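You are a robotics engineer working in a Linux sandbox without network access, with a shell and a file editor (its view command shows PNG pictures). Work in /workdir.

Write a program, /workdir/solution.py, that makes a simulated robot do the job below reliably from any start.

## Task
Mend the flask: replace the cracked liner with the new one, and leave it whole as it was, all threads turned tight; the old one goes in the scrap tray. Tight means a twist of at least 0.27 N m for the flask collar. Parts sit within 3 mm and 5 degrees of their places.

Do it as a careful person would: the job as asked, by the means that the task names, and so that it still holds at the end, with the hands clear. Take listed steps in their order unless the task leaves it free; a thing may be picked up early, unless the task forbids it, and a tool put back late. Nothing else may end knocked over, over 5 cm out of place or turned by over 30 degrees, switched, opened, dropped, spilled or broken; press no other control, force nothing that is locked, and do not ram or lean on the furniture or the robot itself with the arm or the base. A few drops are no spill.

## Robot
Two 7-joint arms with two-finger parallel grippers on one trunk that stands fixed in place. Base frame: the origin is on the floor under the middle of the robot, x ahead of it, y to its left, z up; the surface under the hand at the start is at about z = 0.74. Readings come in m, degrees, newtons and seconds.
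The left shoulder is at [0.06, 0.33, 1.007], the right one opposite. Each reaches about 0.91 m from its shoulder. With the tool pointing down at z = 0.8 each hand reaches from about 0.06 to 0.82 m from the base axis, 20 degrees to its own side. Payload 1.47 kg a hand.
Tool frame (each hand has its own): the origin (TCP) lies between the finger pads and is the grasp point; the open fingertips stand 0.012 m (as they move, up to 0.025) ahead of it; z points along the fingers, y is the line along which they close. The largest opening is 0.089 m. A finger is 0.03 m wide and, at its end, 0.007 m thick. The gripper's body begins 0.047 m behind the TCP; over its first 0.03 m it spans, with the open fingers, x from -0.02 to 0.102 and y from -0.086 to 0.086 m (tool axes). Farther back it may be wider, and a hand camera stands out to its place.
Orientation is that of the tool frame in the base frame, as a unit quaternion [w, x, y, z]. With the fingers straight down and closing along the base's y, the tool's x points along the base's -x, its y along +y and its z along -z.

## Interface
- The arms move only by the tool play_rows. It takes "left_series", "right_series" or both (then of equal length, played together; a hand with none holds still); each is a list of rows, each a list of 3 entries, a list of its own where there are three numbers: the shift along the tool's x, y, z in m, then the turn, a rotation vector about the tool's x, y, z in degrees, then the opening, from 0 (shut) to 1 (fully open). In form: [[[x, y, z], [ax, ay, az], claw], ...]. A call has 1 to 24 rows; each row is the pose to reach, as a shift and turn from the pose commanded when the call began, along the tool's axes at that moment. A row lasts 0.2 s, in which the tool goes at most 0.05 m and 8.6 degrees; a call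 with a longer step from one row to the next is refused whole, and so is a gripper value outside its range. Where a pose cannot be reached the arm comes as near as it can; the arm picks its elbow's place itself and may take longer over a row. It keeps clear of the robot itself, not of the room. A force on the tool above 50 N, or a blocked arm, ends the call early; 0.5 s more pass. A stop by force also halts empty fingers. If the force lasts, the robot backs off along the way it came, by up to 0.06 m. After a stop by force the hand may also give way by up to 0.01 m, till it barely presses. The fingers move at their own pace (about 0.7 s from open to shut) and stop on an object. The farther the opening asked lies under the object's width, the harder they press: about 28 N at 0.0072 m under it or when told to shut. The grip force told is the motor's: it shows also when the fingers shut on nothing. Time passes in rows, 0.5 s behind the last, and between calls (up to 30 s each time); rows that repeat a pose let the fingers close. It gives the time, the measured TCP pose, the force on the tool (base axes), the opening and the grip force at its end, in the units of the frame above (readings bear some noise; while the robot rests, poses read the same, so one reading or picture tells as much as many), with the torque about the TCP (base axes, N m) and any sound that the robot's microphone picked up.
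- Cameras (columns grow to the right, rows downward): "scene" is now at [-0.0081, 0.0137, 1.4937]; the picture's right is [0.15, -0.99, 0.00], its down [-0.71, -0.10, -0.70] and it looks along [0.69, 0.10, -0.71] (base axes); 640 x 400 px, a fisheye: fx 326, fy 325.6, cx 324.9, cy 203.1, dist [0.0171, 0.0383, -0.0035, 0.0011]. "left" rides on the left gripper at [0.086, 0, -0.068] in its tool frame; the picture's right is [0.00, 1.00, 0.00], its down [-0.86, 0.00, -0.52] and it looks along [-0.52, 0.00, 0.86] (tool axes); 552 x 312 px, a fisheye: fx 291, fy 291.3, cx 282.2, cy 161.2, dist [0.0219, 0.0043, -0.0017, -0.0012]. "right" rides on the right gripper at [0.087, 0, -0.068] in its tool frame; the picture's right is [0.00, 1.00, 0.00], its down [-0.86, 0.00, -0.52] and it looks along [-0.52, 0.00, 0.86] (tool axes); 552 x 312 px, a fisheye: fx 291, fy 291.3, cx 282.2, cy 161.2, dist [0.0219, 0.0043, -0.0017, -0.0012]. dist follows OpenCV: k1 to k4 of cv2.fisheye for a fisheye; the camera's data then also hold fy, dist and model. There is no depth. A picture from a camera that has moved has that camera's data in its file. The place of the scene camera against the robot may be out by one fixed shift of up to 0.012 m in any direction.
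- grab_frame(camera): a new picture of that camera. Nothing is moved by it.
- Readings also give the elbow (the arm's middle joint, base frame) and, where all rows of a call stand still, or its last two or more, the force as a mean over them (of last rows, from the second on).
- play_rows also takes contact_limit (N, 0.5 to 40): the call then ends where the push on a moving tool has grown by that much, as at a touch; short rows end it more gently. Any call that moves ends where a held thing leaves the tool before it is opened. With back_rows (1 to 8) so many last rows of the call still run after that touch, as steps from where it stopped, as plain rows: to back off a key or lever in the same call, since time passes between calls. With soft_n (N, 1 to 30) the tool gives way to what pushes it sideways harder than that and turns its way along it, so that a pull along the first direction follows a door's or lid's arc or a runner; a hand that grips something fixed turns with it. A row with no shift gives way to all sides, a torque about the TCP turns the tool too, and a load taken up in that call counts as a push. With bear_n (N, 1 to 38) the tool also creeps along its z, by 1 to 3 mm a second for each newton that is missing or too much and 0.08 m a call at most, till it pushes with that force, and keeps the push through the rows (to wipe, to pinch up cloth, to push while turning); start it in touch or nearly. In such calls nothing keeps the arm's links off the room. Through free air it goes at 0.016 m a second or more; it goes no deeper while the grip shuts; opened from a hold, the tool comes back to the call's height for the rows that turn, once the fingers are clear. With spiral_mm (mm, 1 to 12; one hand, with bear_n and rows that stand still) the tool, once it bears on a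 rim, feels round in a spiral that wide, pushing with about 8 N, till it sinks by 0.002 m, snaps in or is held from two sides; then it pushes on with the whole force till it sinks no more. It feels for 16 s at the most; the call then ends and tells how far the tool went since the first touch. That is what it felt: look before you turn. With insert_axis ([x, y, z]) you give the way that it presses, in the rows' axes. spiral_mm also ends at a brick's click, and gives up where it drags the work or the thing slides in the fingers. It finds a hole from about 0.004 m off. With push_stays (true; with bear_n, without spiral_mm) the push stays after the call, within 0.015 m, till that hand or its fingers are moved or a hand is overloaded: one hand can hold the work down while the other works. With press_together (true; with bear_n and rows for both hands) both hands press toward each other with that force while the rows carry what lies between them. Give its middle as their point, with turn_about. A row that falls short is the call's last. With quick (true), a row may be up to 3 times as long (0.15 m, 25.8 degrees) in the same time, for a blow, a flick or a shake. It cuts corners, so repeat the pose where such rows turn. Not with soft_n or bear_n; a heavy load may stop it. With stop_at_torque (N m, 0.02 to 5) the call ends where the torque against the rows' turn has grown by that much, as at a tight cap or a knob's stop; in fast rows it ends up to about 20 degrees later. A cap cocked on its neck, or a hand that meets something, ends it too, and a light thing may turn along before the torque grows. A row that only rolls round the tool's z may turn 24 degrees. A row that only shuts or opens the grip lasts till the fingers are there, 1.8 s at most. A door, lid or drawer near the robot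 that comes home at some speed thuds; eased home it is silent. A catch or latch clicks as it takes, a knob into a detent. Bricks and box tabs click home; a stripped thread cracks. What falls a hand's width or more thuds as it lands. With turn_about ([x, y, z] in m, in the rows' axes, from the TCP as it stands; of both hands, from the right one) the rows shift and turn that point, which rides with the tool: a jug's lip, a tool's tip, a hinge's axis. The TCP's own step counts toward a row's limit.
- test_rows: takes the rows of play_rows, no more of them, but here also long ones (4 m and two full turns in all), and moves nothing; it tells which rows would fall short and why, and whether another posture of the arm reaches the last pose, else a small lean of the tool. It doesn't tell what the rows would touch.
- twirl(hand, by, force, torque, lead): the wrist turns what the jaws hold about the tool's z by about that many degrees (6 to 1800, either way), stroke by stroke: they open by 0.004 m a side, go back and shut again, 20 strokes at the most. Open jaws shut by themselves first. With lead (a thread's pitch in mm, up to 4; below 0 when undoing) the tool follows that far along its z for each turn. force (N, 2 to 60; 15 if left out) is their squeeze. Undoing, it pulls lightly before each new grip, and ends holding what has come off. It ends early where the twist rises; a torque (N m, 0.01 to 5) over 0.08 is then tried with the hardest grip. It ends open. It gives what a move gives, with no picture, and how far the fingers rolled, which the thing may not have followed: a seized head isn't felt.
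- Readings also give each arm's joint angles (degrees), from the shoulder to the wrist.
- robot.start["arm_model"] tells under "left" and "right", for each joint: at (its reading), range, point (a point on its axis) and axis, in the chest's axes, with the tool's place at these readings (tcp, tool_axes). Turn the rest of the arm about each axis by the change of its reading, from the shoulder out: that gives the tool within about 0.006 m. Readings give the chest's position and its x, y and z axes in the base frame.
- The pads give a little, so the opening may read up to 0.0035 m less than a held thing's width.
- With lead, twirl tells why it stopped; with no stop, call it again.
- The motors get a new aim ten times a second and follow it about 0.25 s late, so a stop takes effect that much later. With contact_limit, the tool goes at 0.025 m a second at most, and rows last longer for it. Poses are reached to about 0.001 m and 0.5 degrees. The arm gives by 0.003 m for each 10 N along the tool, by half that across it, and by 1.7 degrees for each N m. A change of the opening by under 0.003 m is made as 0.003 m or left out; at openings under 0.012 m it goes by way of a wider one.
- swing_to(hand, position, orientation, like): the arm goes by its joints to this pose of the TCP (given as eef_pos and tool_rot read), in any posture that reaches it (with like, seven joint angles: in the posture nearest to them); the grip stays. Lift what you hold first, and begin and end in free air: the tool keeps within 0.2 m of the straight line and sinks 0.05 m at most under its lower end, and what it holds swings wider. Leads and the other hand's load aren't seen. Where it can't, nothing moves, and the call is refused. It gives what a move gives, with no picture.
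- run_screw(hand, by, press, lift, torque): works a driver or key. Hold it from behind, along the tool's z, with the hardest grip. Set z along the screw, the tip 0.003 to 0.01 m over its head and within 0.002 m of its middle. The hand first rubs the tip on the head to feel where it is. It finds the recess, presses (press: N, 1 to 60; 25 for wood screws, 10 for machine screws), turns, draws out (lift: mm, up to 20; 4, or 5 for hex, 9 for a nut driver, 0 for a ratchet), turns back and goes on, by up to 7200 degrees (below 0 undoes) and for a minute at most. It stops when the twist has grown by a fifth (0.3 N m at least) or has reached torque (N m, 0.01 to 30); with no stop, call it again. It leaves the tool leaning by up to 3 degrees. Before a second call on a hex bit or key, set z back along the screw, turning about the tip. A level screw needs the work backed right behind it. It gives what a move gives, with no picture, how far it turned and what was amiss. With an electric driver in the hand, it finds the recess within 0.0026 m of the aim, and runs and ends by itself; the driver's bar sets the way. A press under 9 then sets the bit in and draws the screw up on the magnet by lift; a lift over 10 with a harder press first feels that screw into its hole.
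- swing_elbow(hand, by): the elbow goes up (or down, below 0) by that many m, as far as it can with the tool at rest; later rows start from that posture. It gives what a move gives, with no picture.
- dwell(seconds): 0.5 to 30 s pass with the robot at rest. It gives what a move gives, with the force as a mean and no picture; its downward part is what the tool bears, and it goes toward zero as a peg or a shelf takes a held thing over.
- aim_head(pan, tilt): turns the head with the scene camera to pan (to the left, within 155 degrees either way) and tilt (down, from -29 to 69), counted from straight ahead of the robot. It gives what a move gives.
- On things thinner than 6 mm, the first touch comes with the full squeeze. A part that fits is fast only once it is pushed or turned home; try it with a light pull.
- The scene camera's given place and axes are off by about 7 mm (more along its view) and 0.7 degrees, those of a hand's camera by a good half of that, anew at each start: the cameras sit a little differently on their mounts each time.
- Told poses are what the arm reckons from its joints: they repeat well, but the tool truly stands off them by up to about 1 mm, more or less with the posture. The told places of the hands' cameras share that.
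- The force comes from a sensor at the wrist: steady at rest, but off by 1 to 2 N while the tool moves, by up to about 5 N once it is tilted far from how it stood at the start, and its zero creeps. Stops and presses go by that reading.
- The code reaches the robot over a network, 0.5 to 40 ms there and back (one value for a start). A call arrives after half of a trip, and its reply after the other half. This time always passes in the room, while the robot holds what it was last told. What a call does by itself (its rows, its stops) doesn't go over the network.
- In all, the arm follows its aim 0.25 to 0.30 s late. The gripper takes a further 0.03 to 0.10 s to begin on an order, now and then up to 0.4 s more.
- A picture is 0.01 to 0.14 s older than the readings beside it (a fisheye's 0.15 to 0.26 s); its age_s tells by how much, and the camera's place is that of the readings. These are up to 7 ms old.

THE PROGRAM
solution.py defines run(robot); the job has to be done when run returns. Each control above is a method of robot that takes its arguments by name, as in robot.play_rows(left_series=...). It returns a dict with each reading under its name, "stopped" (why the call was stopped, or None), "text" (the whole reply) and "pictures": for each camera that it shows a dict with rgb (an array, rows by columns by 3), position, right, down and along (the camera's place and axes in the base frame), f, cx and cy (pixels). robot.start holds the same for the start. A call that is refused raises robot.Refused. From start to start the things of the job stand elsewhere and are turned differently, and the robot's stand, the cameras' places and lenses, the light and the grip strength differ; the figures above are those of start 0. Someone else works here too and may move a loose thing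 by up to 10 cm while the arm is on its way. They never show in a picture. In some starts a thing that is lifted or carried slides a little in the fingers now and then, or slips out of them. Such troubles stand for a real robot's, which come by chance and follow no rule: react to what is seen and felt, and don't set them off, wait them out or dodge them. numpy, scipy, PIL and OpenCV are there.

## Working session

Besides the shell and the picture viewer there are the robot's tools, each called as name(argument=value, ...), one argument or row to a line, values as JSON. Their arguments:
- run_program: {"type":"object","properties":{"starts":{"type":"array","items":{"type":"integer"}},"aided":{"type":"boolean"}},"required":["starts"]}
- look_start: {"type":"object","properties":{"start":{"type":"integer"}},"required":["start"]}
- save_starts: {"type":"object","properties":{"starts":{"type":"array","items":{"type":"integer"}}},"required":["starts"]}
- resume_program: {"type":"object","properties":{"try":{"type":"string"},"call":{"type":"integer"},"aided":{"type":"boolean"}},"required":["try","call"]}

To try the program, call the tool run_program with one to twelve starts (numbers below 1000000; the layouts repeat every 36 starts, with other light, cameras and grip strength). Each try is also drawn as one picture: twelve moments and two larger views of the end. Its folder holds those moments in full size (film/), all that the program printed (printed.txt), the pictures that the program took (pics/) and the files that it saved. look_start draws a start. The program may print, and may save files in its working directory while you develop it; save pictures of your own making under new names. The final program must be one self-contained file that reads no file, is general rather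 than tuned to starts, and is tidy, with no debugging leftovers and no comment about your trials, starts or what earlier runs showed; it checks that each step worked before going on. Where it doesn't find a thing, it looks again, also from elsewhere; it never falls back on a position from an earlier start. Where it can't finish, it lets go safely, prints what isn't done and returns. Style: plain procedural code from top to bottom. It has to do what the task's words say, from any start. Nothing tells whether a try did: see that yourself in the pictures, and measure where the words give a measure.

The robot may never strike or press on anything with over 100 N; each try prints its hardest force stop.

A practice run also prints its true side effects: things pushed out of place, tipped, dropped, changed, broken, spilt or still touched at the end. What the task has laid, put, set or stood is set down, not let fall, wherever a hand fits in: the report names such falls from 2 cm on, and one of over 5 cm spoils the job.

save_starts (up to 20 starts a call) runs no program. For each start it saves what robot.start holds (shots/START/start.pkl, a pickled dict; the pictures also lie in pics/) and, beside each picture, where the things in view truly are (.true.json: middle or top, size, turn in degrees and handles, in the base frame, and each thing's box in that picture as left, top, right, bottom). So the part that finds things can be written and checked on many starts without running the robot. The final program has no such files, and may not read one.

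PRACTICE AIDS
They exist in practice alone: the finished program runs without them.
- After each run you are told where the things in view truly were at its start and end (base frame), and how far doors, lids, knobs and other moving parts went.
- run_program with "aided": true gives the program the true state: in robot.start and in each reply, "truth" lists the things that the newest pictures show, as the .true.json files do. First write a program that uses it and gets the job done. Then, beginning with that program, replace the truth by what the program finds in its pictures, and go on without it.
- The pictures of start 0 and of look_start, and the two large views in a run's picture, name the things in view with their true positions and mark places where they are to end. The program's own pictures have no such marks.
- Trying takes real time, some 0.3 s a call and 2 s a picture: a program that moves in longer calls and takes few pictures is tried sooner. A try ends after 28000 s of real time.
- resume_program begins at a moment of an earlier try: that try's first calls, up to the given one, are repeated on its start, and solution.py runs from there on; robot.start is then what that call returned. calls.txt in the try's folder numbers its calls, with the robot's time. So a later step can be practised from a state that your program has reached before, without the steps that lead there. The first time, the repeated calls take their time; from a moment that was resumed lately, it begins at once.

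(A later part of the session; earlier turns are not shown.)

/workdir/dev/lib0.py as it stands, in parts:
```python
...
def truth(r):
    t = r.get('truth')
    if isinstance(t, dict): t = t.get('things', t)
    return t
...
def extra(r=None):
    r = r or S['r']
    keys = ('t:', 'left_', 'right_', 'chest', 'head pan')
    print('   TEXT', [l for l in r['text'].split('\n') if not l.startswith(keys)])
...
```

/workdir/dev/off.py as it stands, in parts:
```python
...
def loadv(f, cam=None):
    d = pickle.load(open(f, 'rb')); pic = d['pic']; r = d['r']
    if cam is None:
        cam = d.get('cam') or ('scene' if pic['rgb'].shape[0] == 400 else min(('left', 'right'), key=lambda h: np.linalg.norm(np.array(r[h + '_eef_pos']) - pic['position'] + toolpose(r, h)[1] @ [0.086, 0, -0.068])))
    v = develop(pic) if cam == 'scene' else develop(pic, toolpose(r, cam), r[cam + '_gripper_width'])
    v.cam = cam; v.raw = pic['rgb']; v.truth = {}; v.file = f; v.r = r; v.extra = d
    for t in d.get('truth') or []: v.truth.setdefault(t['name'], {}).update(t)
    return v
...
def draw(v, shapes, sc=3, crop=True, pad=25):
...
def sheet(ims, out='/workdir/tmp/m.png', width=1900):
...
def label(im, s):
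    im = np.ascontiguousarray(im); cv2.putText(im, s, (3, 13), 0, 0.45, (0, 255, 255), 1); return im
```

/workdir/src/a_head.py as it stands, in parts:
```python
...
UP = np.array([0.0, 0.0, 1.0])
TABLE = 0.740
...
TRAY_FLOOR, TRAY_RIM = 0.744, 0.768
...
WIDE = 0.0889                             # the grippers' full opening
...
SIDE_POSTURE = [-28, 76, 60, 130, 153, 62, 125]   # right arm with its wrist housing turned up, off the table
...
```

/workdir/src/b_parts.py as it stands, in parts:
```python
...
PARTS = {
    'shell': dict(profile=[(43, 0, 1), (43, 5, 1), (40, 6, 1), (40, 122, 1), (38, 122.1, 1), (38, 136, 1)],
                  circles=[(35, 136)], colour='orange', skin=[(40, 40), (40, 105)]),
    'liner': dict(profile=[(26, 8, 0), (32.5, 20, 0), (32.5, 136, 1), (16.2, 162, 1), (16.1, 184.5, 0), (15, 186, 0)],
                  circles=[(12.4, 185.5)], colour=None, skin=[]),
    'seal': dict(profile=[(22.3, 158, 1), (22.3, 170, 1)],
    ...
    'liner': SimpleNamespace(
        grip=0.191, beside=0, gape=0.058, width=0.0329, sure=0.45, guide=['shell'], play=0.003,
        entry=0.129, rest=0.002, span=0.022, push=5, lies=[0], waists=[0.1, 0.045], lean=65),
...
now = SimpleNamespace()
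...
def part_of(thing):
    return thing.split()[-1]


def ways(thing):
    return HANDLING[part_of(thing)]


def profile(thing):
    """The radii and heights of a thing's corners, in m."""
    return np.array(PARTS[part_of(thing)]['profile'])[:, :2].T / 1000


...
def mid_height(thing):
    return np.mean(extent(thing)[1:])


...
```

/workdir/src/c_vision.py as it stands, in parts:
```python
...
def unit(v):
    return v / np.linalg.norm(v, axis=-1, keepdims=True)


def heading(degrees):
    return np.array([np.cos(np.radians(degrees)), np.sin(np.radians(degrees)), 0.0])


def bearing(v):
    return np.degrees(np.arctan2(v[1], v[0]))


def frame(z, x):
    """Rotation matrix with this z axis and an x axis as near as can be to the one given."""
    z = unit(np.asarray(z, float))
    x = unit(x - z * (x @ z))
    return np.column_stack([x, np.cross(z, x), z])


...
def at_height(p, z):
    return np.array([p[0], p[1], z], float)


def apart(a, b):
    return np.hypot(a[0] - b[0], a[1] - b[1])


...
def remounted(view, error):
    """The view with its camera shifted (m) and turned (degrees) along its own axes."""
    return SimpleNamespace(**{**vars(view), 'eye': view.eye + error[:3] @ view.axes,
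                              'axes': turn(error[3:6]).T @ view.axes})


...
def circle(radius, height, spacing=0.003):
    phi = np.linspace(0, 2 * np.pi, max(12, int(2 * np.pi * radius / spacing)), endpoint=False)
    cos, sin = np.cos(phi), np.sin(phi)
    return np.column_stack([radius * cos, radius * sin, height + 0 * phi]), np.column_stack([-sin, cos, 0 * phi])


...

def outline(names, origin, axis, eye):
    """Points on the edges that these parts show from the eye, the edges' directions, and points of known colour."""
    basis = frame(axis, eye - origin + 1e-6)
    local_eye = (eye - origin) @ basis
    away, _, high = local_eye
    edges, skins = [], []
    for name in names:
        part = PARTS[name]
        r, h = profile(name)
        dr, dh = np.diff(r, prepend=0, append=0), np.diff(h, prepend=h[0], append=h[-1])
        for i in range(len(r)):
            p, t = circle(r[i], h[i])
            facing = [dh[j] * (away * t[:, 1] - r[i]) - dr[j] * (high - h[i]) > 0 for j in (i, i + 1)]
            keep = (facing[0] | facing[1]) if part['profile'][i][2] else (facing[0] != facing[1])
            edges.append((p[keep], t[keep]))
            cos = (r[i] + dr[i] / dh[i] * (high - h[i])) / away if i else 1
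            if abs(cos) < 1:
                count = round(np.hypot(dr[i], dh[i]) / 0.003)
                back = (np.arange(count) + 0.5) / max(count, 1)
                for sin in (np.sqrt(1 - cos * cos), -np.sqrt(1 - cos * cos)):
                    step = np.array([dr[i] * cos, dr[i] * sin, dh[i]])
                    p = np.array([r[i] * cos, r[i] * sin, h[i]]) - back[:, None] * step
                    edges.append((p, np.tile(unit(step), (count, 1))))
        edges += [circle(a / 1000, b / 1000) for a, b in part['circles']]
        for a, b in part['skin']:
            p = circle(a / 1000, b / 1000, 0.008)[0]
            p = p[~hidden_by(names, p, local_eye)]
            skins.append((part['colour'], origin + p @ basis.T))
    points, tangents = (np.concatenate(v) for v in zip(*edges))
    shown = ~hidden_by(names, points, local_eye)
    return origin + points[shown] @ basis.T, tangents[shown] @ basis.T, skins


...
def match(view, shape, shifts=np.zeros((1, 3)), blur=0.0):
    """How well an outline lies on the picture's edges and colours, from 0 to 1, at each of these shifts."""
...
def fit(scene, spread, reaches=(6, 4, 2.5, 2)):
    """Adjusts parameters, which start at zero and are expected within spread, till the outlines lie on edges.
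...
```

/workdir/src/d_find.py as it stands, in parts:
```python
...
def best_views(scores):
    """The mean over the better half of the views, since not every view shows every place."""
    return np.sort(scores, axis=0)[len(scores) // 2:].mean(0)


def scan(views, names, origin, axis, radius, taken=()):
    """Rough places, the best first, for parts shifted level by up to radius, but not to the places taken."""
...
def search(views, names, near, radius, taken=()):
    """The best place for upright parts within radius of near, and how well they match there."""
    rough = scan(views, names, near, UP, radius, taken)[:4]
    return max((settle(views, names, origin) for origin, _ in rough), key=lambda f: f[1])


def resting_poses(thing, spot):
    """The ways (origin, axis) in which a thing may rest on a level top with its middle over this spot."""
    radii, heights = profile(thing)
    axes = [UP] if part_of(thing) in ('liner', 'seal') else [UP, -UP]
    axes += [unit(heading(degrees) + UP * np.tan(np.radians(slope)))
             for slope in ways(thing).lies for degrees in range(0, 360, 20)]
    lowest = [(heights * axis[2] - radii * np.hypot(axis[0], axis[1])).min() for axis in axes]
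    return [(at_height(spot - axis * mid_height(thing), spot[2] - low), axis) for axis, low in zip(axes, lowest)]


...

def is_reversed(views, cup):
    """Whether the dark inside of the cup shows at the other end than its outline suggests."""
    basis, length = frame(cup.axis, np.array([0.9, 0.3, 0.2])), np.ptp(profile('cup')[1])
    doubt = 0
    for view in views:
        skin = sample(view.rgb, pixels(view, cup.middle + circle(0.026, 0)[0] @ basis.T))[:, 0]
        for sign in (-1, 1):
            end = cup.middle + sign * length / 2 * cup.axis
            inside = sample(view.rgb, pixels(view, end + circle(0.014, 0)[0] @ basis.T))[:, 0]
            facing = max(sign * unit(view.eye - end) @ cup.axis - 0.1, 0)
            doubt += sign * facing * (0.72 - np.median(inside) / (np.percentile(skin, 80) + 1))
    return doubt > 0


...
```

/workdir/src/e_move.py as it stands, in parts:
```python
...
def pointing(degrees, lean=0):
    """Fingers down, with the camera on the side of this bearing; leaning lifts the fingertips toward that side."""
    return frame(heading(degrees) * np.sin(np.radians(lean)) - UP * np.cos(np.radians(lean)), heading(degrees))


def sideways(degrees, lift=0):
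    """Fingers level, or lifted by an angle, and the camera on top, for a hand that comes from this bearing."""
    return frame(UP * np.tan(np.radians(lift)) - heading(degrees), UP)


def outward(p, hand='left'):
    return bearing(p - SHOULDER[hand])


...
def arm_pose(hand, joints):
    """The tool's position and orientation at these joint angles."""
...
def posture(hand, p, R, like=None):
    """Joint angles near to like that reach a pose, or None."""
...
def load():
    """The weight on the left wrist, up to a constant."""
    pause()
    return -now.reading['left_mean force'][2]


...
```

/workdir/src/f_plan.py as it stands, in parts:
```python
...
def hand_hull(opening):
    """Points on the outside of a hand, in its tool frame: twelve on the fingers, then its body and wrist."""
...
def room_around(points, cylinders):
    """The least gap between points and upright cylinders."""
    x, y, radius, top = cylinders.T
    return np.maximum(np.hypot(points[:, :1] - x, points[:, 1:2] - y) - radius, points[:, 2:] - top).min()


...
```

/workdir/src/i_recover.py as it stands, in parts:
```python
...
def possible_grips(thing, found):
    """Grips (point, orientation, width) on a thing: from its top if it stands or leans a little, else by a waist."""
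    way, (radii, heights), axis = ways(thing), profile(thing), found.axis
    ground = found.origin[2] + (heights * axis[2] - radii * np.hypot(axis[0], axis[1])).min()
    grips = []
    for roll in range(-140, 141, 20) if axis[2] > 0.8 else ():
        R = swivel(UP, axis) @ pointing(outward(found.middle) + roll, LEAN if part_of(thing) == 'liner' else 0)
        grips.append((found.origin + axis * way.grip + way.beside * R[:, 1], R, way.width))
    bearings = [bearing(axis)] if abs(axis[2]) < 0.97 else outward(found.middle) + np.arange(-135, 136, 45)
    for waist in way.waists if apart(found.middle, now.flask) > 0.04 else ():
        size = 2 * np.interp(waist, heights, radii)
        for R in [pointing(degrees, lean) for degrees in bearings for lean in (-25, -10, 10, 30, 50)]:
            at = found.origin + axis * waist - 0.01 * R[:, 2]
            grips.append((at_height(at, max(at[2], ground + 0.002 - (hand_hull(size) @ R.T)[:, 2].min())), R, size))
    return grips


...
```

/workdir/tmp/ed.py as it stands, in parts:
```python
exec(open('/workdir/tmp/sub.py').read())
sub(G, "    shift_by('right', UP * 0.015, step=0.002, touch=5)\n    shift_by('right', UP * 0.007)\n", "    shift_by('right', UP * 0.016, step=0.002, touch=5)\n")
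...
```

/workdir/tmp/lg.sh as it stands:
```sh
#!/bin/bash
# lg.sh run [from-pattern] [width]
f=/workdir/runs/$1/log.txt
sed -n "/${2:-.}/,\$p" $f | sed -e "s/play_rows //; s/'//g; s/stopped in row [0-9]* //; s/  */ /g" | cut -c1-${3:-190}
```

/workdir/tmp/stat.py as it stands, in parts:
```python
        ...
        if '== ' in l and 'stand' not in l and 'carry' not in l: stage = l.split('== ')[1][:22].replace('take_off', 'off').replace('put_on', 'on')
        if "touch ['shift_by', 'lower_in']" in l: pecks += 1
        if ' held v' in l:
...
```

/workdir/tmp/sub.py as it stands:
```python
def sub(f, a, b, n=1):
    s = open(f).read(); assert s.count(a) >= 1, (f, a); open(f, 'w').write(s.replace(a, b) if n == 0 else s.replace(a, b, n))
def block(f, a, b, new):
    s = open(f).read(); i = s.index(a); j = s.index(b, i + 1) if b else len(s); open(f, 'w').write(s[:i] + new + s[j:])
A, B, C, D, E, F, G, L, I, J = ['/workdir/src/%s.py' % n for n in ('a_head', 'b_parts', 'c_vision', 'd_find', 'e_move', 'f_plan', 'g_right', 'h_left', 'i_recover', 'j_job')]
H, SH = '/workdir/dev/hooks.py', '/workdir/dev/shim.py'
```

View /workdir/tmp/m.png

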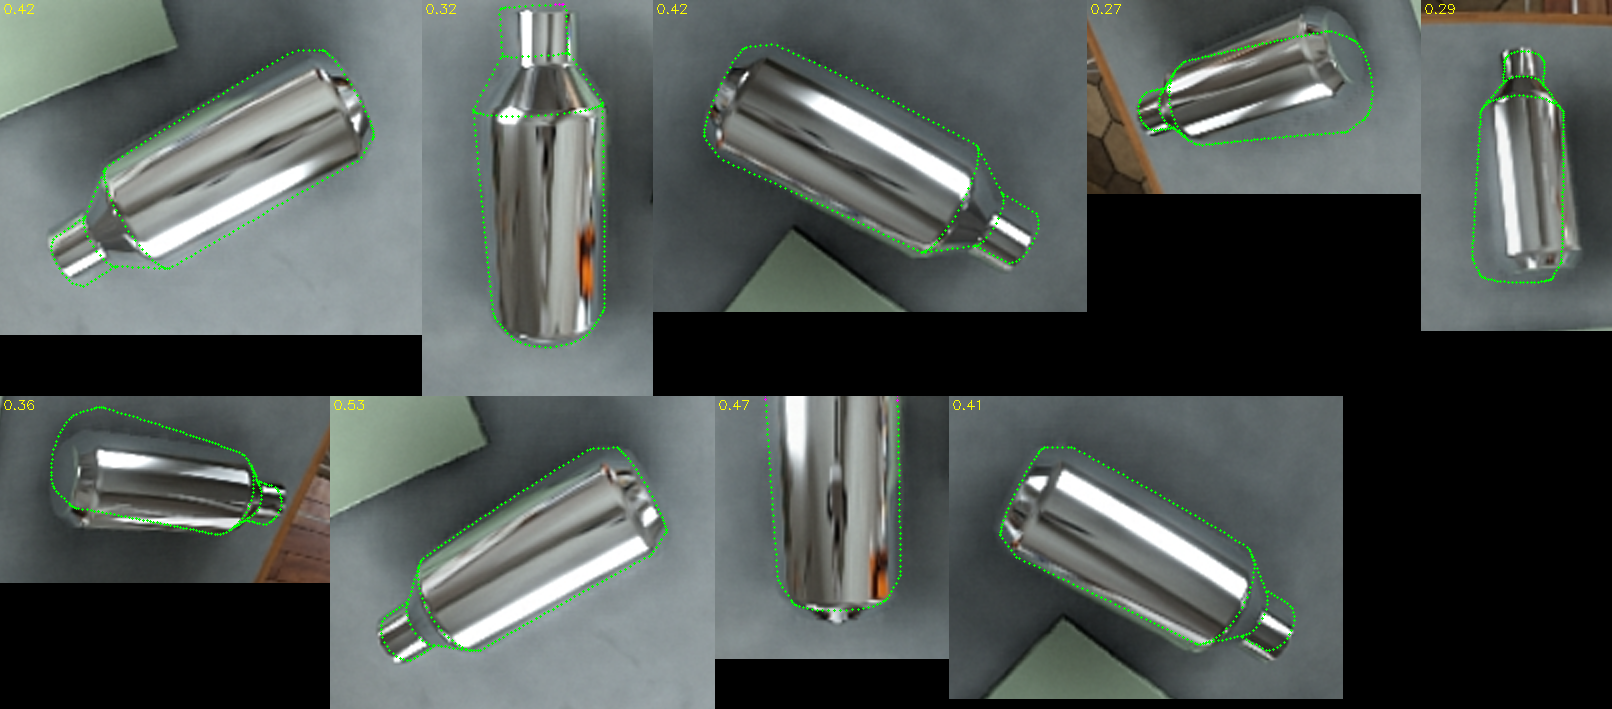

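```bash
cd /workdir && cat > tmp/e.py <<'E'
exec(open('tmp/sub.py').read())
sub(C, '''def outline(names, origin, axis, eye):''', '''def mirrored_horizon(name, eye, up):
    """Points and directions of the lines at which a shiny part begins to mirror the room instead of the table."""
    r, h = profile(name)
    heights = np.arange(h[0], h[-1], 0.003)[:, None, None]
    radial = circle(1, 0, 0.05)[0]
    slope = (np.interp(heights + 1e-4, h, r) - np.interp(heights, h, r)) / 1e-4
    points, normals = np.interp(heights, h, r) * radial + heights * UP, unit(radial - slope * UP)
    rays = unit(points - eye)
    facing = (rays * normals).sum(-1)
    room = rays @ up - 2 * facing * (normals @ up) > -0.15
    line = (room != np.roll(room, 1, axis=1)) & (facing < -0.1)
    return points[line], unit(UP + slope * radial)[line]


def outline(names, origin, axis, eye):''')
sub(C, "        part = PARTS[name]\n", "        part = PARTS[part_of(name)]\n")
sub(C, "        edges += [circle(a / 1000, b / 1000) for a, b in part['circles']]\n", """        edges += [circle(a / 1000, b / 1000) for a, b in part['circles']]
        if name == 'new liner' and abs(axis[2]) < 0.5:
            edges.append(mirrored_horizon(name, local_eye, UP @ basis))
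""")
block(D, "def resting_poses", "def is_reversed", '''def lowest(thing, axis):
    """The height of a thing's lowest point over its origin."""
    radii, heights = profile(thing)
    return (heights * axis[2] - radii * np.hypot(axis[0], axis[1])).min()


def resting_poses(thing, spot):
    """The ways (origin, axis) in which a thing may rest on a level top with its middle over this spot."""
    axes = [UP] if part_of(thing) in ('liner', 'seal') else [UP, -UP]
    axes += [unit(heading(degrees) + UP * np.tan(np.radians(slope)))
             for slope in ways(thing).lies for degrees in range(0, 360, 20)]
    return [(at_height(spot - axis * mid_height(thing), spot[2] - lowest(thing, axis)), axis) for axis in axes]


def settle_freely(views, thing, origin, axis):
    """A thing's pose, refined from a close guess, with its match and the weight of the edges that speak for it."""
    height, across = mid_height(thing), frame(axis, np.array([0.9, 0.3, 0.2]))[:, :2]

    def pose(x):
        tilted = unit(axis + across @ x[3:])
        moved = origin + x[:3] + height * (axis - tilted)
        return at_height(moved, max(moved[2], TABLE - 0.001 - lowest(thing, tilted))), tilted

    origin, axis = pose(fit(lambda x: [(v, [thing], *pose(x)) for v in views], [0.01, 0.01, 0.01, 0.2, 0.2]))
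    shapes = [outline([thing], origin, axis, v.eye) for v in views]
    scores = np.array([match(v, shape)[0] for v, shape in zip(views, shapes)])
    return SimpleNamespace(origin=origin, axis=axis, middle=origin + height * axis, score=best_views(scores),
                           weight=(scores - 0.3) @ [len(shape[0]) for shape in shapes])


def search_freely(views, thing, poses, radius, taken=()):
    """The likeliest pose of a thing, from these poses shifted level by up to radius, but not to the places taken."""
    rough = [(*scan(views, [thing], origin, axis, radius, [p - axis * mid_height(thing) for p in taken])[0], axis)
             for origin, axis in poses]
    rough.sort(key=lambda r: -r[1])
    found = max((settle_freely(views, thing, origin, axis) for origin, _, axis in rough[:8]), key=lambda f: f.weight)
    if thing == 'cup' and is_reversed(views, found):
        return settle_freely(views, thing, 2 * found.middle - found.origin, -found.axis)
    return found


''')
sub(I, "    ground = found.origin[2] + (heights * axis[2] - radii * np.hypot(axis[0], axis[1])).min()\n", "    ground = found.origin[2] + lowest(thing, axis)\n")
E
python3 tmp/e.py; cat > tmp/q.py <<'E'
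exec(open('dev/off.py').read())
import re
from multiprocessing import Pool
def job(a):
    run,n,c0=a; t='new liner'
    vs=[loadv('runs/%s/v%03d.pkl'%(run,k)) for k in (n-2,n-1,n)]
    vs=[remounted(v,v.extra['state']['mount']['left']) for v in vs]
    c=vs[0].truth.get('new liner',{}).get('centre')
    f=search_freely(vs,t,resting_poses(t,at_height(c0,TRAY_FLOOR)),0.02)
    ims=[]
    for v in vs:
        s=outline([t],f.origin,f.axis,v.eye); ims.append(label(draw(v,[s],2),'%d %.2f'%(n,match(v,s)[0])))
    return '%s %d %s %s %.2f w%.0f %s'%(run,n,f.middle,f.axis.round(2),f.score,f.weight,c), ims, c and apart(c,f.middle)<0.06
jobs=[]
for run in ('050_start87','048_start3'):
    last=None
    for l in open('runs/%s/log.txt'%run):
        m=re.search(r'free v(\d+) new liner (\d) \[(.*?)\]',l)
        if m:
            if m[2]=='3': jobs.append((run,int(m[1]),last))
            else: last=np.array(m[3].split(),float)
if __name__=='__main__':
    R=Pool(4).map(job,jobs)
    for r in R: print(r[0])
    sheet(sum([r[1] for r in R if r[2]],[]))
E
time python3 tmp/q.py
cat > tmp/q2.py <<'E'
exec(open('dev/off.py').read()); exec(open('src/e_move.py').read()); exec(open('src/f_plan.py').read())
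s=pickle.load(open('runs/049_start16/state_219.pkl','rb')); now.robot=SimpleNamespace(start=s['start'])
H=hand_hull(WIDE); H=H[H[:,2]>-0.19]
def clear(j0,j1,fl):
    out=[]
    for t in np.linspace(0,1,41):
        p,R=arm_pose('right',j0+t*(j1-j0)); out.append((room_around(p+H@R.T,np.array([[*fl[:2],0.045,0.962]])),p[2],(p+H@R.T)[:,2].min()))
    return np.array(out).min(0).round(3)
jf=posture('right',np.array([0.30,-0.55,1.15]),pointing(137),[-40,-20,0,110,0,90,-170]); print(jf.round())
for fl in ([.412,.112],[.49,.03],[.55,.02],[.53,.15],[.61,.2],[.69,.21],[.69,.1]):
    fl=np.array([*fl,TABLE]); side=outward(fl,'right')+180
    j=posture('right',at_height(fl+0.11*heading(side),1.07),sideways(side,22),SIDE_POSTURE)
    j2=posture('right',at_height(fl+0.11*heading(side),1.15),sideways(side,22),SIDE_POSTURE)
    print(fl[:2],j.round(),clear(j,jf,fl),clear(j2,jf,fl))
E
python3 tmp/q2.py
```

```text
050_start87 25 [0.7007 0.2638 0.8396] [-0.01 -0.01  1.  ] 0.25 w-57 [0.887, 0.343, 0.772]
050_start87 28 [0.8886 0.3472 0.7715] [ 1.    0.03 -0.  ] 0.41 w100 [0.887, 0.343, 0.772]
050_start87 32 [0.4949 0.672  0.7866] [ 1.    0.   -0.04] 0.26 w-126 [0.493, 0.453, 0.773]
050_start87 35 [0.4944 0.4533 0.7715] [0.96 0.3  0.  ] 0.51 w176 [0.493, 0.453, 0.773]
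050_start87 39 [0.2942 0.6864 0.7725] [ 1.   -0.    0.01] 0.17 w-141 [0.493, 0.453, 0.773]
050_start87 42 [0.6016 0.4396 0.774 ] [-1.    0.01  0.03] 0.19 w-147 [0.493, 0.453, 0.773]
050_start87 46 [0.4583 0.4423 0.7715] [-0.96 -0.28 -0.  ] 0.42 w102 [0.493, 0.453, 0.773]
050_start87 49 [0.4974 0.6735 0.7781] [-1.   -0.01  0.09] 0.19 w-165 [0.493, 0.453, 0.773]
050_start87 53 [0.6862 0.2332 0.8339] [-0.05 -0.03  1.  ] 0.30 w-87 [0.493, 0.453, 0.773]
050_start87 56 [0.8399 0.1801 0.8321] [ 0.03 -0.02  1.  ] 0.22 w-85 [0.493, 0.453, 0.773]
050_start87 60 [0.701  0.2562 0.8284] [ 0.01 -0.01  1.  ] 0.26 w-66 [0.493, 0.453, 0.773]
050_start87 63 [0.5779 0.3753 0.836 ] [0.02 0.07 1.  ] 0.15 w-132 [0.493, 0.453, 0.773]
050_start87 67 [0.6452 0.2182 0.8282] [0.01 0.   1.  ] 0.29 w-75 [0.493, 0.453, 0.773]
050_start87 71 [0.8313 0.0707 0.834 ] [-0.01  0.01  1.  ] 0.31 w-34 [0.493, 0.453, 0.773]
050_start87 74 [ 0.8145 -0.0867  0.7739] [-0.15 -0.99  0.03] 0.29 w-31 [0.493, 0.453, 0.773]
048_start3 40 [0.6992 0.3687 0.8315] [-0.01  0.    1.  ] 0.27 w-97 [0.7, 0.365, 0.839]
048_start3 43 [0.6421 0.3086 0.8357] [-0.01  0.01  1.  ] 0.25 w-50 [0.831, 0.397, 0.773]
048_start3 47 [1.0493 0.2615 0.8455] [ 0.06 -0.05  1.  ] 0.35 w-48 [0.831, 0.397, 0.773]
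048_start3 50 [1.0872 0.3837 0.7849] [ 0.99 -0.03 -0.12] 0.27 w-99 [0.831, 0.397, 0.773]
048_start3 54 [0.6344 0.3074 0.8343] [-0.  0.  1.] 0.21 w-99 [0.831, 0.397, 0.773]
048_start3 57 [0.6349 0.3096 0.8312] [-0.   -0.04  1.  ] 0.21 w-106 [0.831, 0.397, 0.773]
048_start3 61 [0.8352 0.3964 0.7716] [ 1.    0.07 -0.  ] 0.62 w250 [0.831, 0.397, 0.773]
048_start3 65 [0.4367 0.6379 0.7721] [0.79 0.62 0.  ] 0.64 w280 [0.436, 0.637, 0.773]
048_start3 69 [0.443  0.6327 0.8281] [ 0. -0.  1.] 0.65 w239 [0.442, 0.632, 0.829]
[  -9.  -30.  -22.  112.  -11.   96. -167.]
real	1m19.278s
user	2m14.482s
sys	0m15.636s
Traceback (most recent call last):
  File "/workdir/tmp/q2.py", line 14, in <module>
    print(fl[:2],j.round(),clear(j,jf,fl),clear(j2,jf,fl))
                                          ~~~~~^^^^^^^^^^
  File "/workdir/tmp/q2.py", line 7, in clear
    p,R=arm_pose('right',j0+t*(j1-j0)); out.append((room_around(p+H@R.T,np.array([[*fl[:2],0.045,0.962]])),p[2],(p+H@R.T)[:,2].min()))
                               ~~^~~
TypeError: unsupported operand type(s) for -: 'float' and 'NoneType'
```

View /workdir/tmp/m.png

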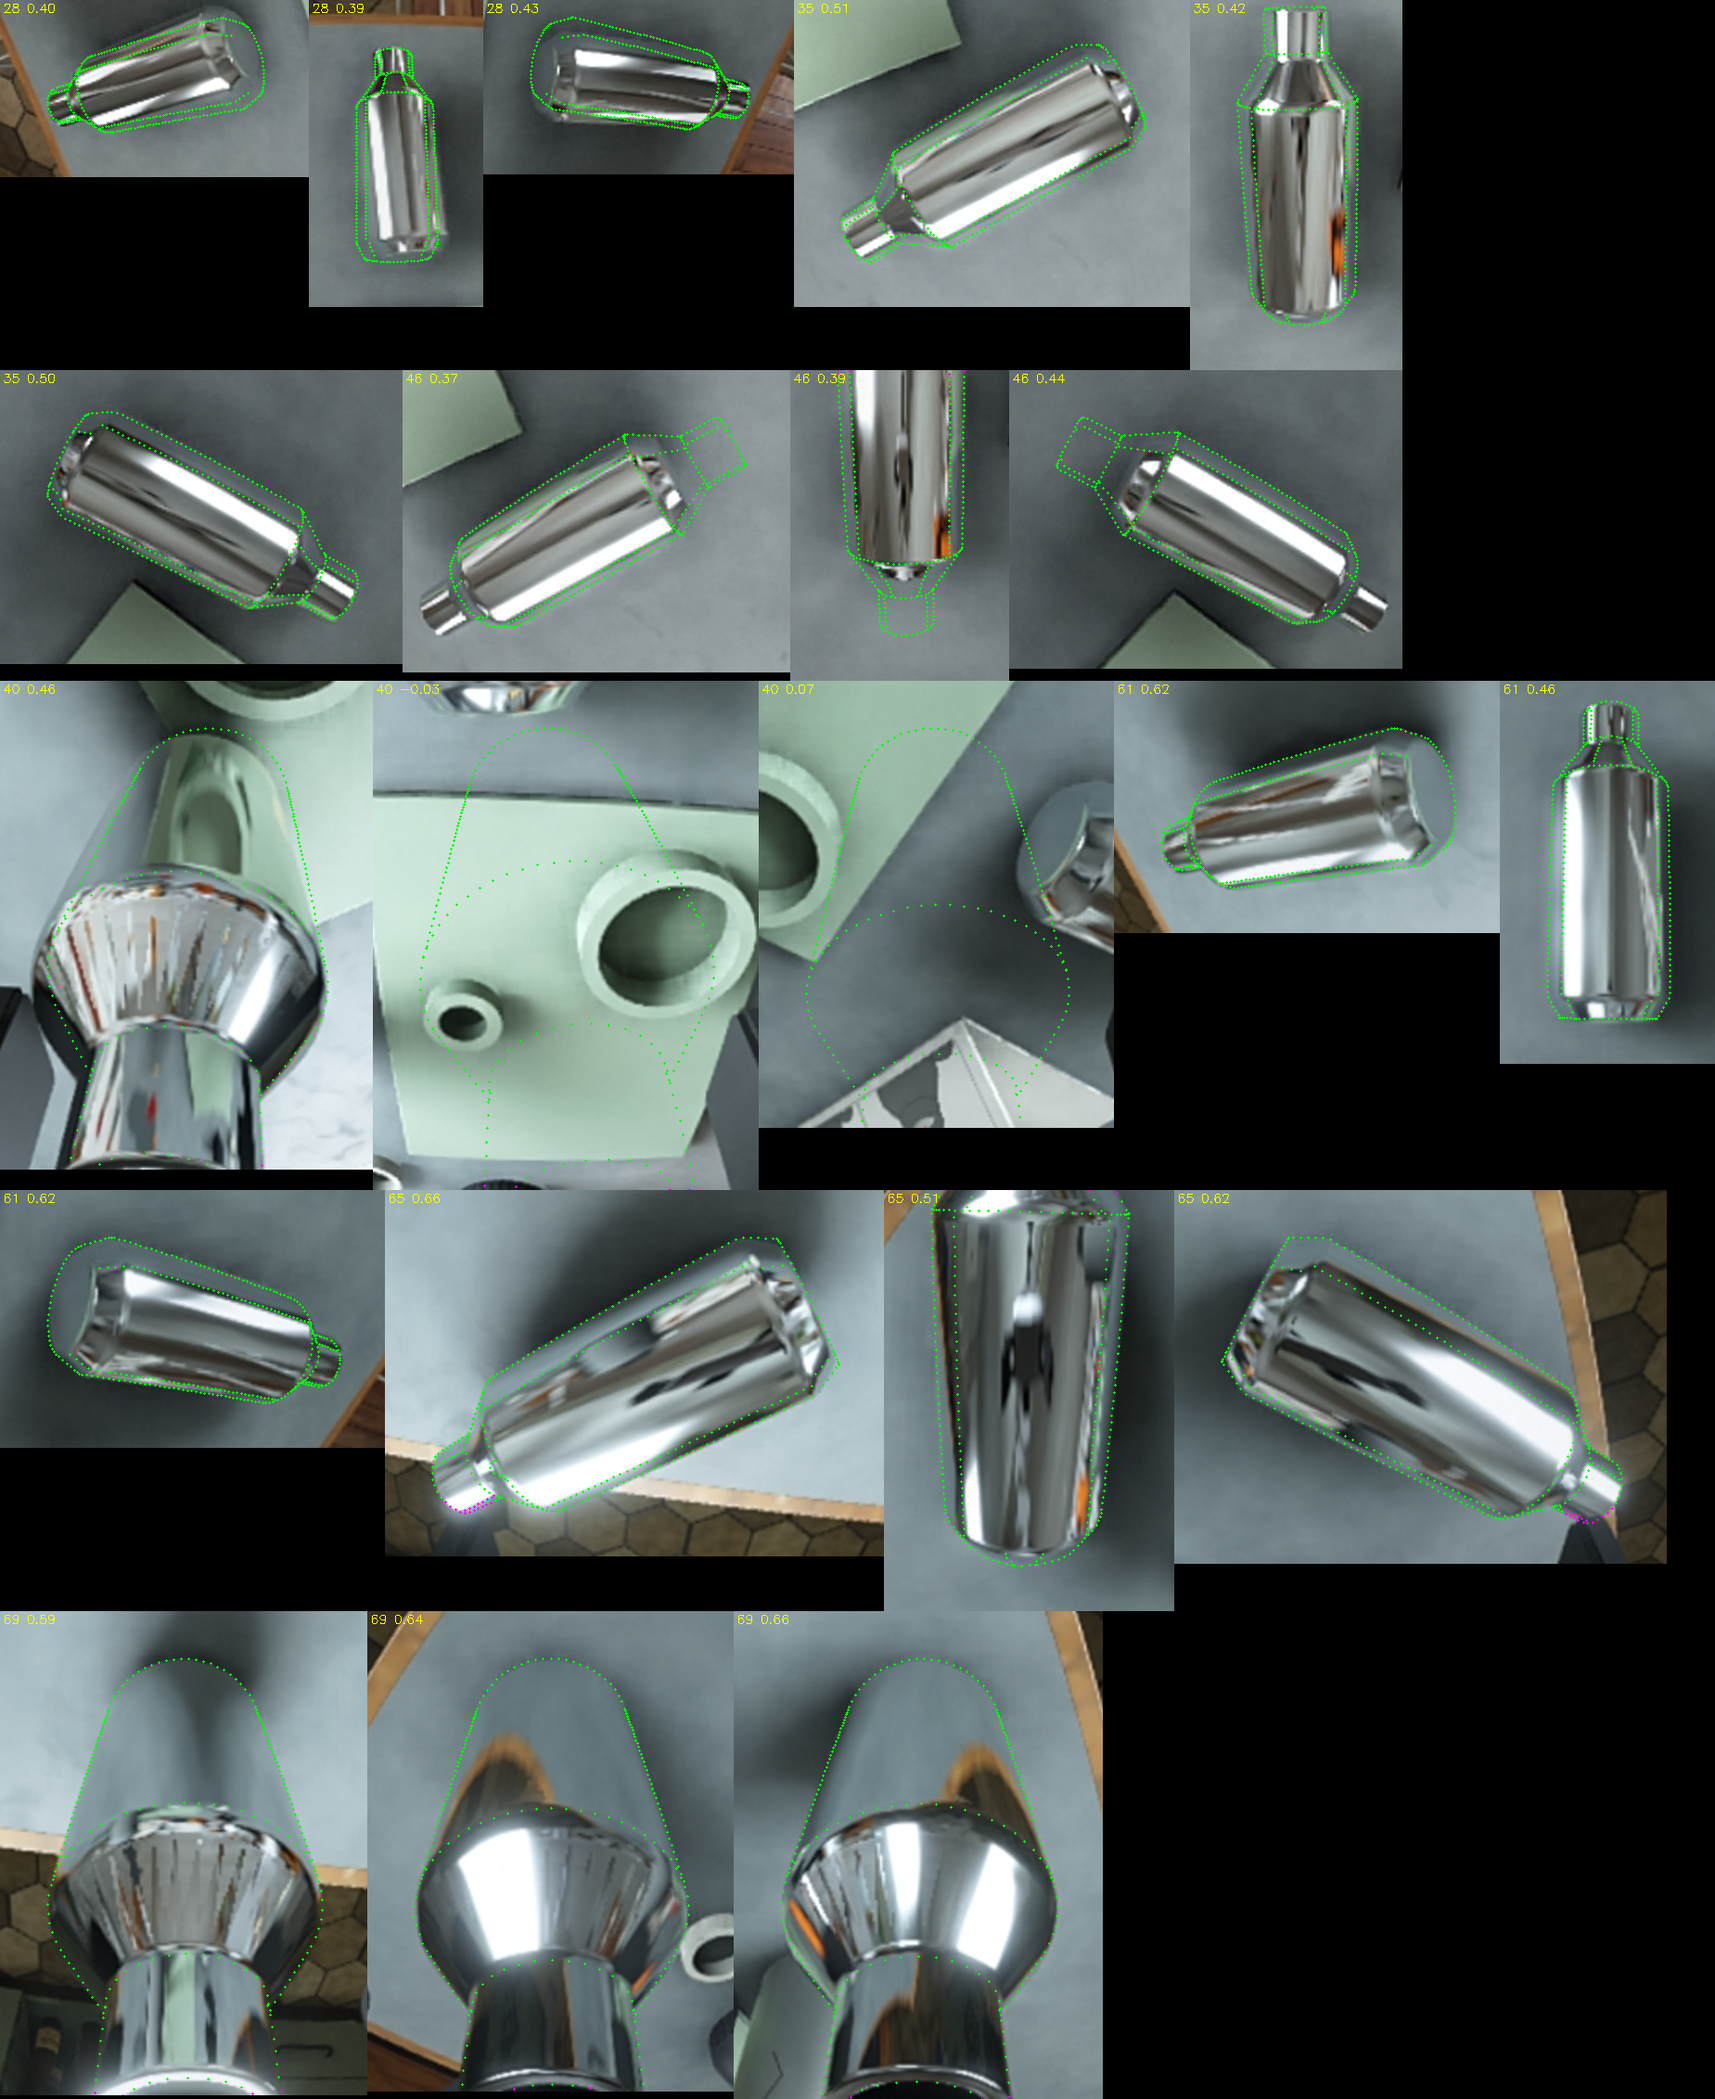

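```bash
cd /workdir && cat > tmp/e.py <<'E'
exec(open('tmp/sub.py').read())
block(D, "def search_freely", "def is_reversed", '''def likeliest(views, thing, poses, radius, taken):
    """The likeliest pose of a thing, from these poses shifted level by up to radius, but not to the places taken."""
    rough = [(*scan(views, [thing], origin, axis, radius, [p - axis * mid_height(thing) for p in taken])[0], axis)
             for origin, axis in poses]
    rough.sort(key=lambda r: -r[1])
    return max((settle_freely(views, thing, origin, axis) for origin, _, axis in rough[:6]), key=lambda f: f.weight)


def search_freely(views, thing, poses, radius, taken=()):
    """Like likeliest, with a second thought on which way a lying liner or the cup points."""
    found = likeliest(views, thing, poses, radius, taken)
    if part_of(thing) == 'liner' and found.axis[2] < 0.5:
        axes = [heading(bearing(found.axis) + degrees) for degrees in (-6, 0, 6, 174, 180, 186)]
        return likeliest(views, thing, [(found.middle - a * mid_height(thing), a) for a in axes], 0.045, taken)
    if thing == 'cup' and is_reversed(views, found):
        return settle_freely(views, thing, 2 * found.middle - found.origin, -found.axis)
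    return found


''')
sub(B, "width=0.0329, sure=0.45", "width=0.0329, sure=0.38")
E
python3 tmp/e.py; time python3 tmp/q.py | awk '{print}' | grep -v "w-"; sed -i 's/clear(j2,jf,fl))/j2 is not None and clear(j2,jf,fl))/' tmp/q2.py; python3 tmp/q2.py
```

```text
050_start87 28 [0.8913 0.3431 0.7715] [ 0.99  0.12 -0.  ] 0.59 w248 [0.887, 0.343, 0.772]
050_start87 35 [0.4945 0.4534 0.7715] [ 0.96  0.29 -0.  ] 0.52 w188 [0.493, 0.453, 0.773]
050_start87 46 [0.4975 0.4535 0.7715] [0.96 0.27 0.  ] 0.55 w237 [0.493, 0.453, 0.773]
050_start87 63 [0.4955 0.4528 0.7715] [0.96 0.27 0.  ] 0.55 w108 [0.493, 0.453, 0.773]
050_start87 74 [ 0.8097 -0.0901  0.7718] [-0.2  -0.98  0.  ] 0.35 w28 [0.493, 0.453, 0.773]
048_start3 50 [1.1113 0.3136 0.7735] [ 0.99 -0.11 -0.05] 0.46 w21 [0.831, 0.397, 0.773]
048_start3 61 [0.8355 0.3973 0.7715] [ 1.   0.1 -0. ] 0.65 w292 [0.831, 0.397, 0.773]
048_start3 65 [0.4367 0.6379 0.772 ] [0.79 0.62 0.  ] 0.64 w280 [0.436, 0.637, 0.773]
048_start3 69 [0.443  0.6327 0.8281] [ 0. -0.  1.] 0.65 w239 [0.442, 0.632, 0.829]
[  -9.  -30.  -22.  112.  -11.   96. -167.]
[0.412 0.112] [-60.  81.  91. 163. 151.  59. 115.] [0.014 0.879 0.771] False
[0.49 0.03] [-72.  81.  91. 164. 151.  59. 115.] [0.011 0.876 0.768] False
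[0.55 0.02] [-68.  78.  90. 157. 152.  61. 117.] [0.018 0.897 0.789] False
[0.53 0.15] [-44.  73.  88. 143. 154.  63. 121.] [0.03  0.932 0.825] [0.018 0.958 0.861]
[0.61 0.2 ] [-30.  69.  83. 124. 155.  60. 127.] [0.044 0.982 0.877] [0.054 1.013 0.921]
[0.69 0.21] [-22.  68.  78. 109. 155.  57. 131.] [0.054 1.021 0.919] [0.073 1.057 0.97 ]
[0.69 0.1 ] [-40.  69.  83. 125. 155.  61. 127.] [0.046 0.983 0.878] [0.053 1.012 0.919]
real	1m35.974s
user	2m42.924s
sys	0m19.814s
```

```bash
cd /workdir && for s in 65 70 62; do echo "--- $s"; sed -n '/== put_on collar/,/screw_tight/p' runs/050_start$s/log.txt | sed -e "s/  */ /g; s/\['shift_by', 'lower_in'\]//" | python3 -c "
import sys,re
t=[]
for l in sys.stdin:
    if ' touch ' in l:
        x=[float(v) for v in re.findall(r'-?\d+\.\d+',l)]; t.append('%.1f,%.1f,%.1f'%(x[0]*1000%100,x[1]*1000%100,x[2]*1000-900))
    else:
        if t: print('   T',' '.join(t)); t=[]
        print(l[:150].rstrip())
"; done;  tmp/lg.sh 050_start65 "put_on seal" 170 | head -14
```

```text
--- 65
 620 #348 == put_on collar
 623 #352 search v43 liner 1 0.005 [0.4379 0.076 0.74 ] score 0.85 err [-0.1 -1. 0. ] tilt 0 look_at_top
 630 #358 search v44 collar 1 0.13 [0.3073 0.4395 0.618 ] score 0.72 err [ 0.3 -0.5 -0. ] tilt 0 see_standing
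 634 #361 search v45 collar 1 0.01 [0.3076 0.4393 0.618 ] score 0.68 err [ 0.6 -0.7 -0. ] tilt 0 see_standing
 641 #365 took collar 0.0488 [-24. -24. -0. 167. -0. 37. -90.] [0.4, 0.7, 0.6]
 654 #377 held v46 collar moved [ 0. -1. 0.] tilt 0.0 err [ 0.4 -1.2 -0.1] tilt 0
   T 38.0,76.1,58.3
 660 #379 lower_in False 1 [ 2.5 -2.5 15.8]
 665 #382 held v47 collar moved [-0.3 0.2 0. ] tilt 0.0 err [-0.4 -0.6 0.3] tilt 2
   T 37.4,76.1,56.4 36.8,76.7,58.4 37.3,75.5,56.7 38.4,77.3,58.3 36.7,76.0,58.1 39.0,75.1,58.3 37.3,77.9,58.4 36.8,75.1,56.9 38.6,77.0,58.4 36.0,76.7,58.6 39.0,74.1,58.6 38.3,77.9,58.3 35.3,75.3,56.2 38.9,75.7,56.2 36.2,78.0,56.1 37.5,74.1,56.2 38.5,77.7,56.4 34.9,76.6,56.0 39.0,74.5,56.1 37.4,78.8,56.0 35.6,74.6,55.9 39.7,76.3,56.2 36.1,77.9,58.2 38.2,73.4,58.5 39.2,78.9,58.2
 745 #456 lower_in False 25 [ 4.4 0. 15.7]
 750 #459 held v48 collar moved [-0.6 -0. 0. ] tilt 0.0 err [ 0.2 -0.9 -0.5] tilt 0
   T 36.6,76.0,51.6
 757 #461 lower_in True 25 [ 2.6 -2.3 9.1]
 759 #464 twirl ['screw_tight', 'insert', 'put_on'] ['fingers rolled: 950.0', 'strokes: 6'] L [0.4368, 0.0765, 0.9444] w 0.0704 R [0.4353, 0.074, 0.82
--- 70
 522 #292 == put_on collar
 525 #296 search v36 liner 1 0.005 [0.4368 0.0759 0.74 ] score 0.79 err [1.8 0.9 0. ] tilt 0 look_at_top
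 532 #302 search v37 collar 1 0.13 [0.3823 0.3283 0.618 ] score 0.79 err [ 1.3 0.3 -0. ] tilt 0 see_standing
 536 #305 search v38 collar 1 0.01 [0.3824 0.328 0.618 ] score 0.75 err [ 1.4 0. -0. ] tilt 0 see_standing
 542 #309 took collar 0.0487 [ 3. -13. -2. 158. -1. 34. -89.] [-0.5, -0.2, 0.1]
 553 #319 held v39 collar moved [-0.1 -0.7 0. ] tilt 0.0 err [ 0.7 -0.2 -0. ] tilt 0
   T 36.8,76.4,57.7
 560 #321 lower_in False 1 [ 1.3 -1.5 15.8]
 564 #324 held v40 collar moved [0.3 0.2 0. ] tilt 0.0 err [ 1.1 -0.2 0.1] tilt 2
   T 37.1,75.9,57.1 36.2,76.2,57.3 36.7,74.8,57.3 37.9,76.8,57.4 35.5,76.0,57.5 37.8,74.9,57.5 37.1,77.5,57.9 36.0,74.7,57.3 38.6,76.5,57.8 35.5,76.6,57.9 37.6,74.2,57.5 37.6,77.6,57.5 35.0,74.6,57.2 38.9,75.1,57.8 35.9,77.8,57.9 37.1,73.9,56.9 38.8,77.1,57.5 34.6,75.7,58.3 38.6,74.2,57.4 36.5,78.6,57.8 34.7,73.6,56.7 39.7,76.7,57.6 34.6,78.3,58.1 37.3,72.9,57.9 38.7,78.9,57.7
 644 #398 lower_in False 25 [ 2.9 0.5 15.8]
 649 #401 held v41 collar moved [-0.8 -0.1 0. ] tilt 0.0 err [ 1.1 0.5 -0.3] tilt 1
   T 35.5,75.4,51.8
 656 #403 lower_in True 25 [ 0.4 -2.5 9.9]
 657 #406 twirl ['screw_tight', 'insert', 'put_on'] ['fingers rolled: 950.0', 'strokes: 6'] L [0.4354, 0.0758, 0.9446] w 0.0725 R [0.4344, 0.0736, 0.8
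--- 62
 535 #296 == put_on collar
 538 #300 search v36 liner 1 0.005 [0.4127 0.1248 0.74 ] score 0.80 err [-0.3 -1.2 0. ] tilt 0 look_at_top
 544 #306 search v37 collar 1 0.13 [0.3068 0.4392 0.618 ] score 0.86 err [ 0.8 -0.8 -0. ] tilt 0 see_standing
 547 #309 search v38 collar 1 0.01 [0.307 0.439 0.618] score 0.81 err [ 1. -1. -0.] tilt 0 see_standing
 554 #313 took collar 0.0487 [-24. -24. -0. 168. 0. 36. -90.] [0.3, 0.5, -0.6]
 566 #324 held v39 collar moved [ 0.2 -0.9 0. ] tilt 0.0 err [-0.6 -1.5 -0.1] tilt 0
   T 12.2,25.2,57.9
 573 #326 lower_in False 1 [ 1.3 -2.4 16.1]
 578 #329 held v40 collar moved [-0.2 -0.1 0. ] tilt 0.0 err [-0.8 -1.2 -0. ] tilt 0
   T 12.1,24.9,57.9 11.7,25.6,57.6 12.3,24.3,57.5 12.4,26.0,57.5 11.3,25.0,57.5 12.8,24.4,57.4 11.6,27.0,57.7 10.9,23.5,51.2
 606 #352 lower_in True 25 [ 0.6 -3.9 9.4]
 608 #355 twirl ['screw_tight', 'insert', 'put_on'] ['fingers rolled: 950.0', 'strokes: 6'] L [0.4124, 0.1242, 0.9451] w 0.0728 R [0.4109, 0.1227, 0.8
 490 #262 == put_on seal
 493 #266 search v32 liner 1 0.005 [0.4384 0.0768 0.74 ] score 0.85 err [ 0.4 -1.2 0. ] tilt 0 look_at_top
 499 #272 search v33 seal 1 0.13 [0.4388 0.5124 0.582 ] score 0.93 err [ 0.8 -0.6 0. ] tilt 0 see_standing
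 502 #275 search v34 seal 1 0.01 [0.439 0.5121 0.582 ] score 0.94 err [ 1. -0.9 0. ] tilt 0 see_standing
 512 #282 !! recover seal the seal could not be gripped
 522 #290 free v35 seal 1 [0.3604 0.5117 0.7569] elev 82 brg -52 score 0.97 w 73 true [0.356, 0.51, 0.746] 0
 553 #305 free v38 seal 3 [0.357 0.5101 0.7457] elev 89 brg -88 score 0.94 w 206 true [0.356, 0.51, 0.746] 0
 553 #305 recovered seal [0.357 0.5101 0.5817]
 569 #311 search v39 liner 1 0.005 [0.4384 0.0765 0.74 ] score 0.88 err [ 0.4 -0.5 0. ] tilt 0 look_at_top
 577 #317 search v40 seal 1 0.13 [0.3567 0.5101 0.5817] score 0.92 err [ 0.7 0.1 -0.3] tilt 0 see_standing
 580 #320 search v41 seal 1 0.01 [0.357 0.5101 0.5817] score 0.90 err [ 1. 0.1 -0.3] tilt 0 see_standing
 589 #326 took seal 0.0104 [-30. 1. -4. 155. -0. 23. 18.] [0.5, 0.2, 0.6]
 605 #339 held v42 seal moved [ 0.8 -1.2 0. ] tilt 0.0 err [ 0.9 -0.8 -0.8] tilt 0
 607 #341 touch [shift_by, lower_in] [0.4502, 0.0666, 0.9511]
```

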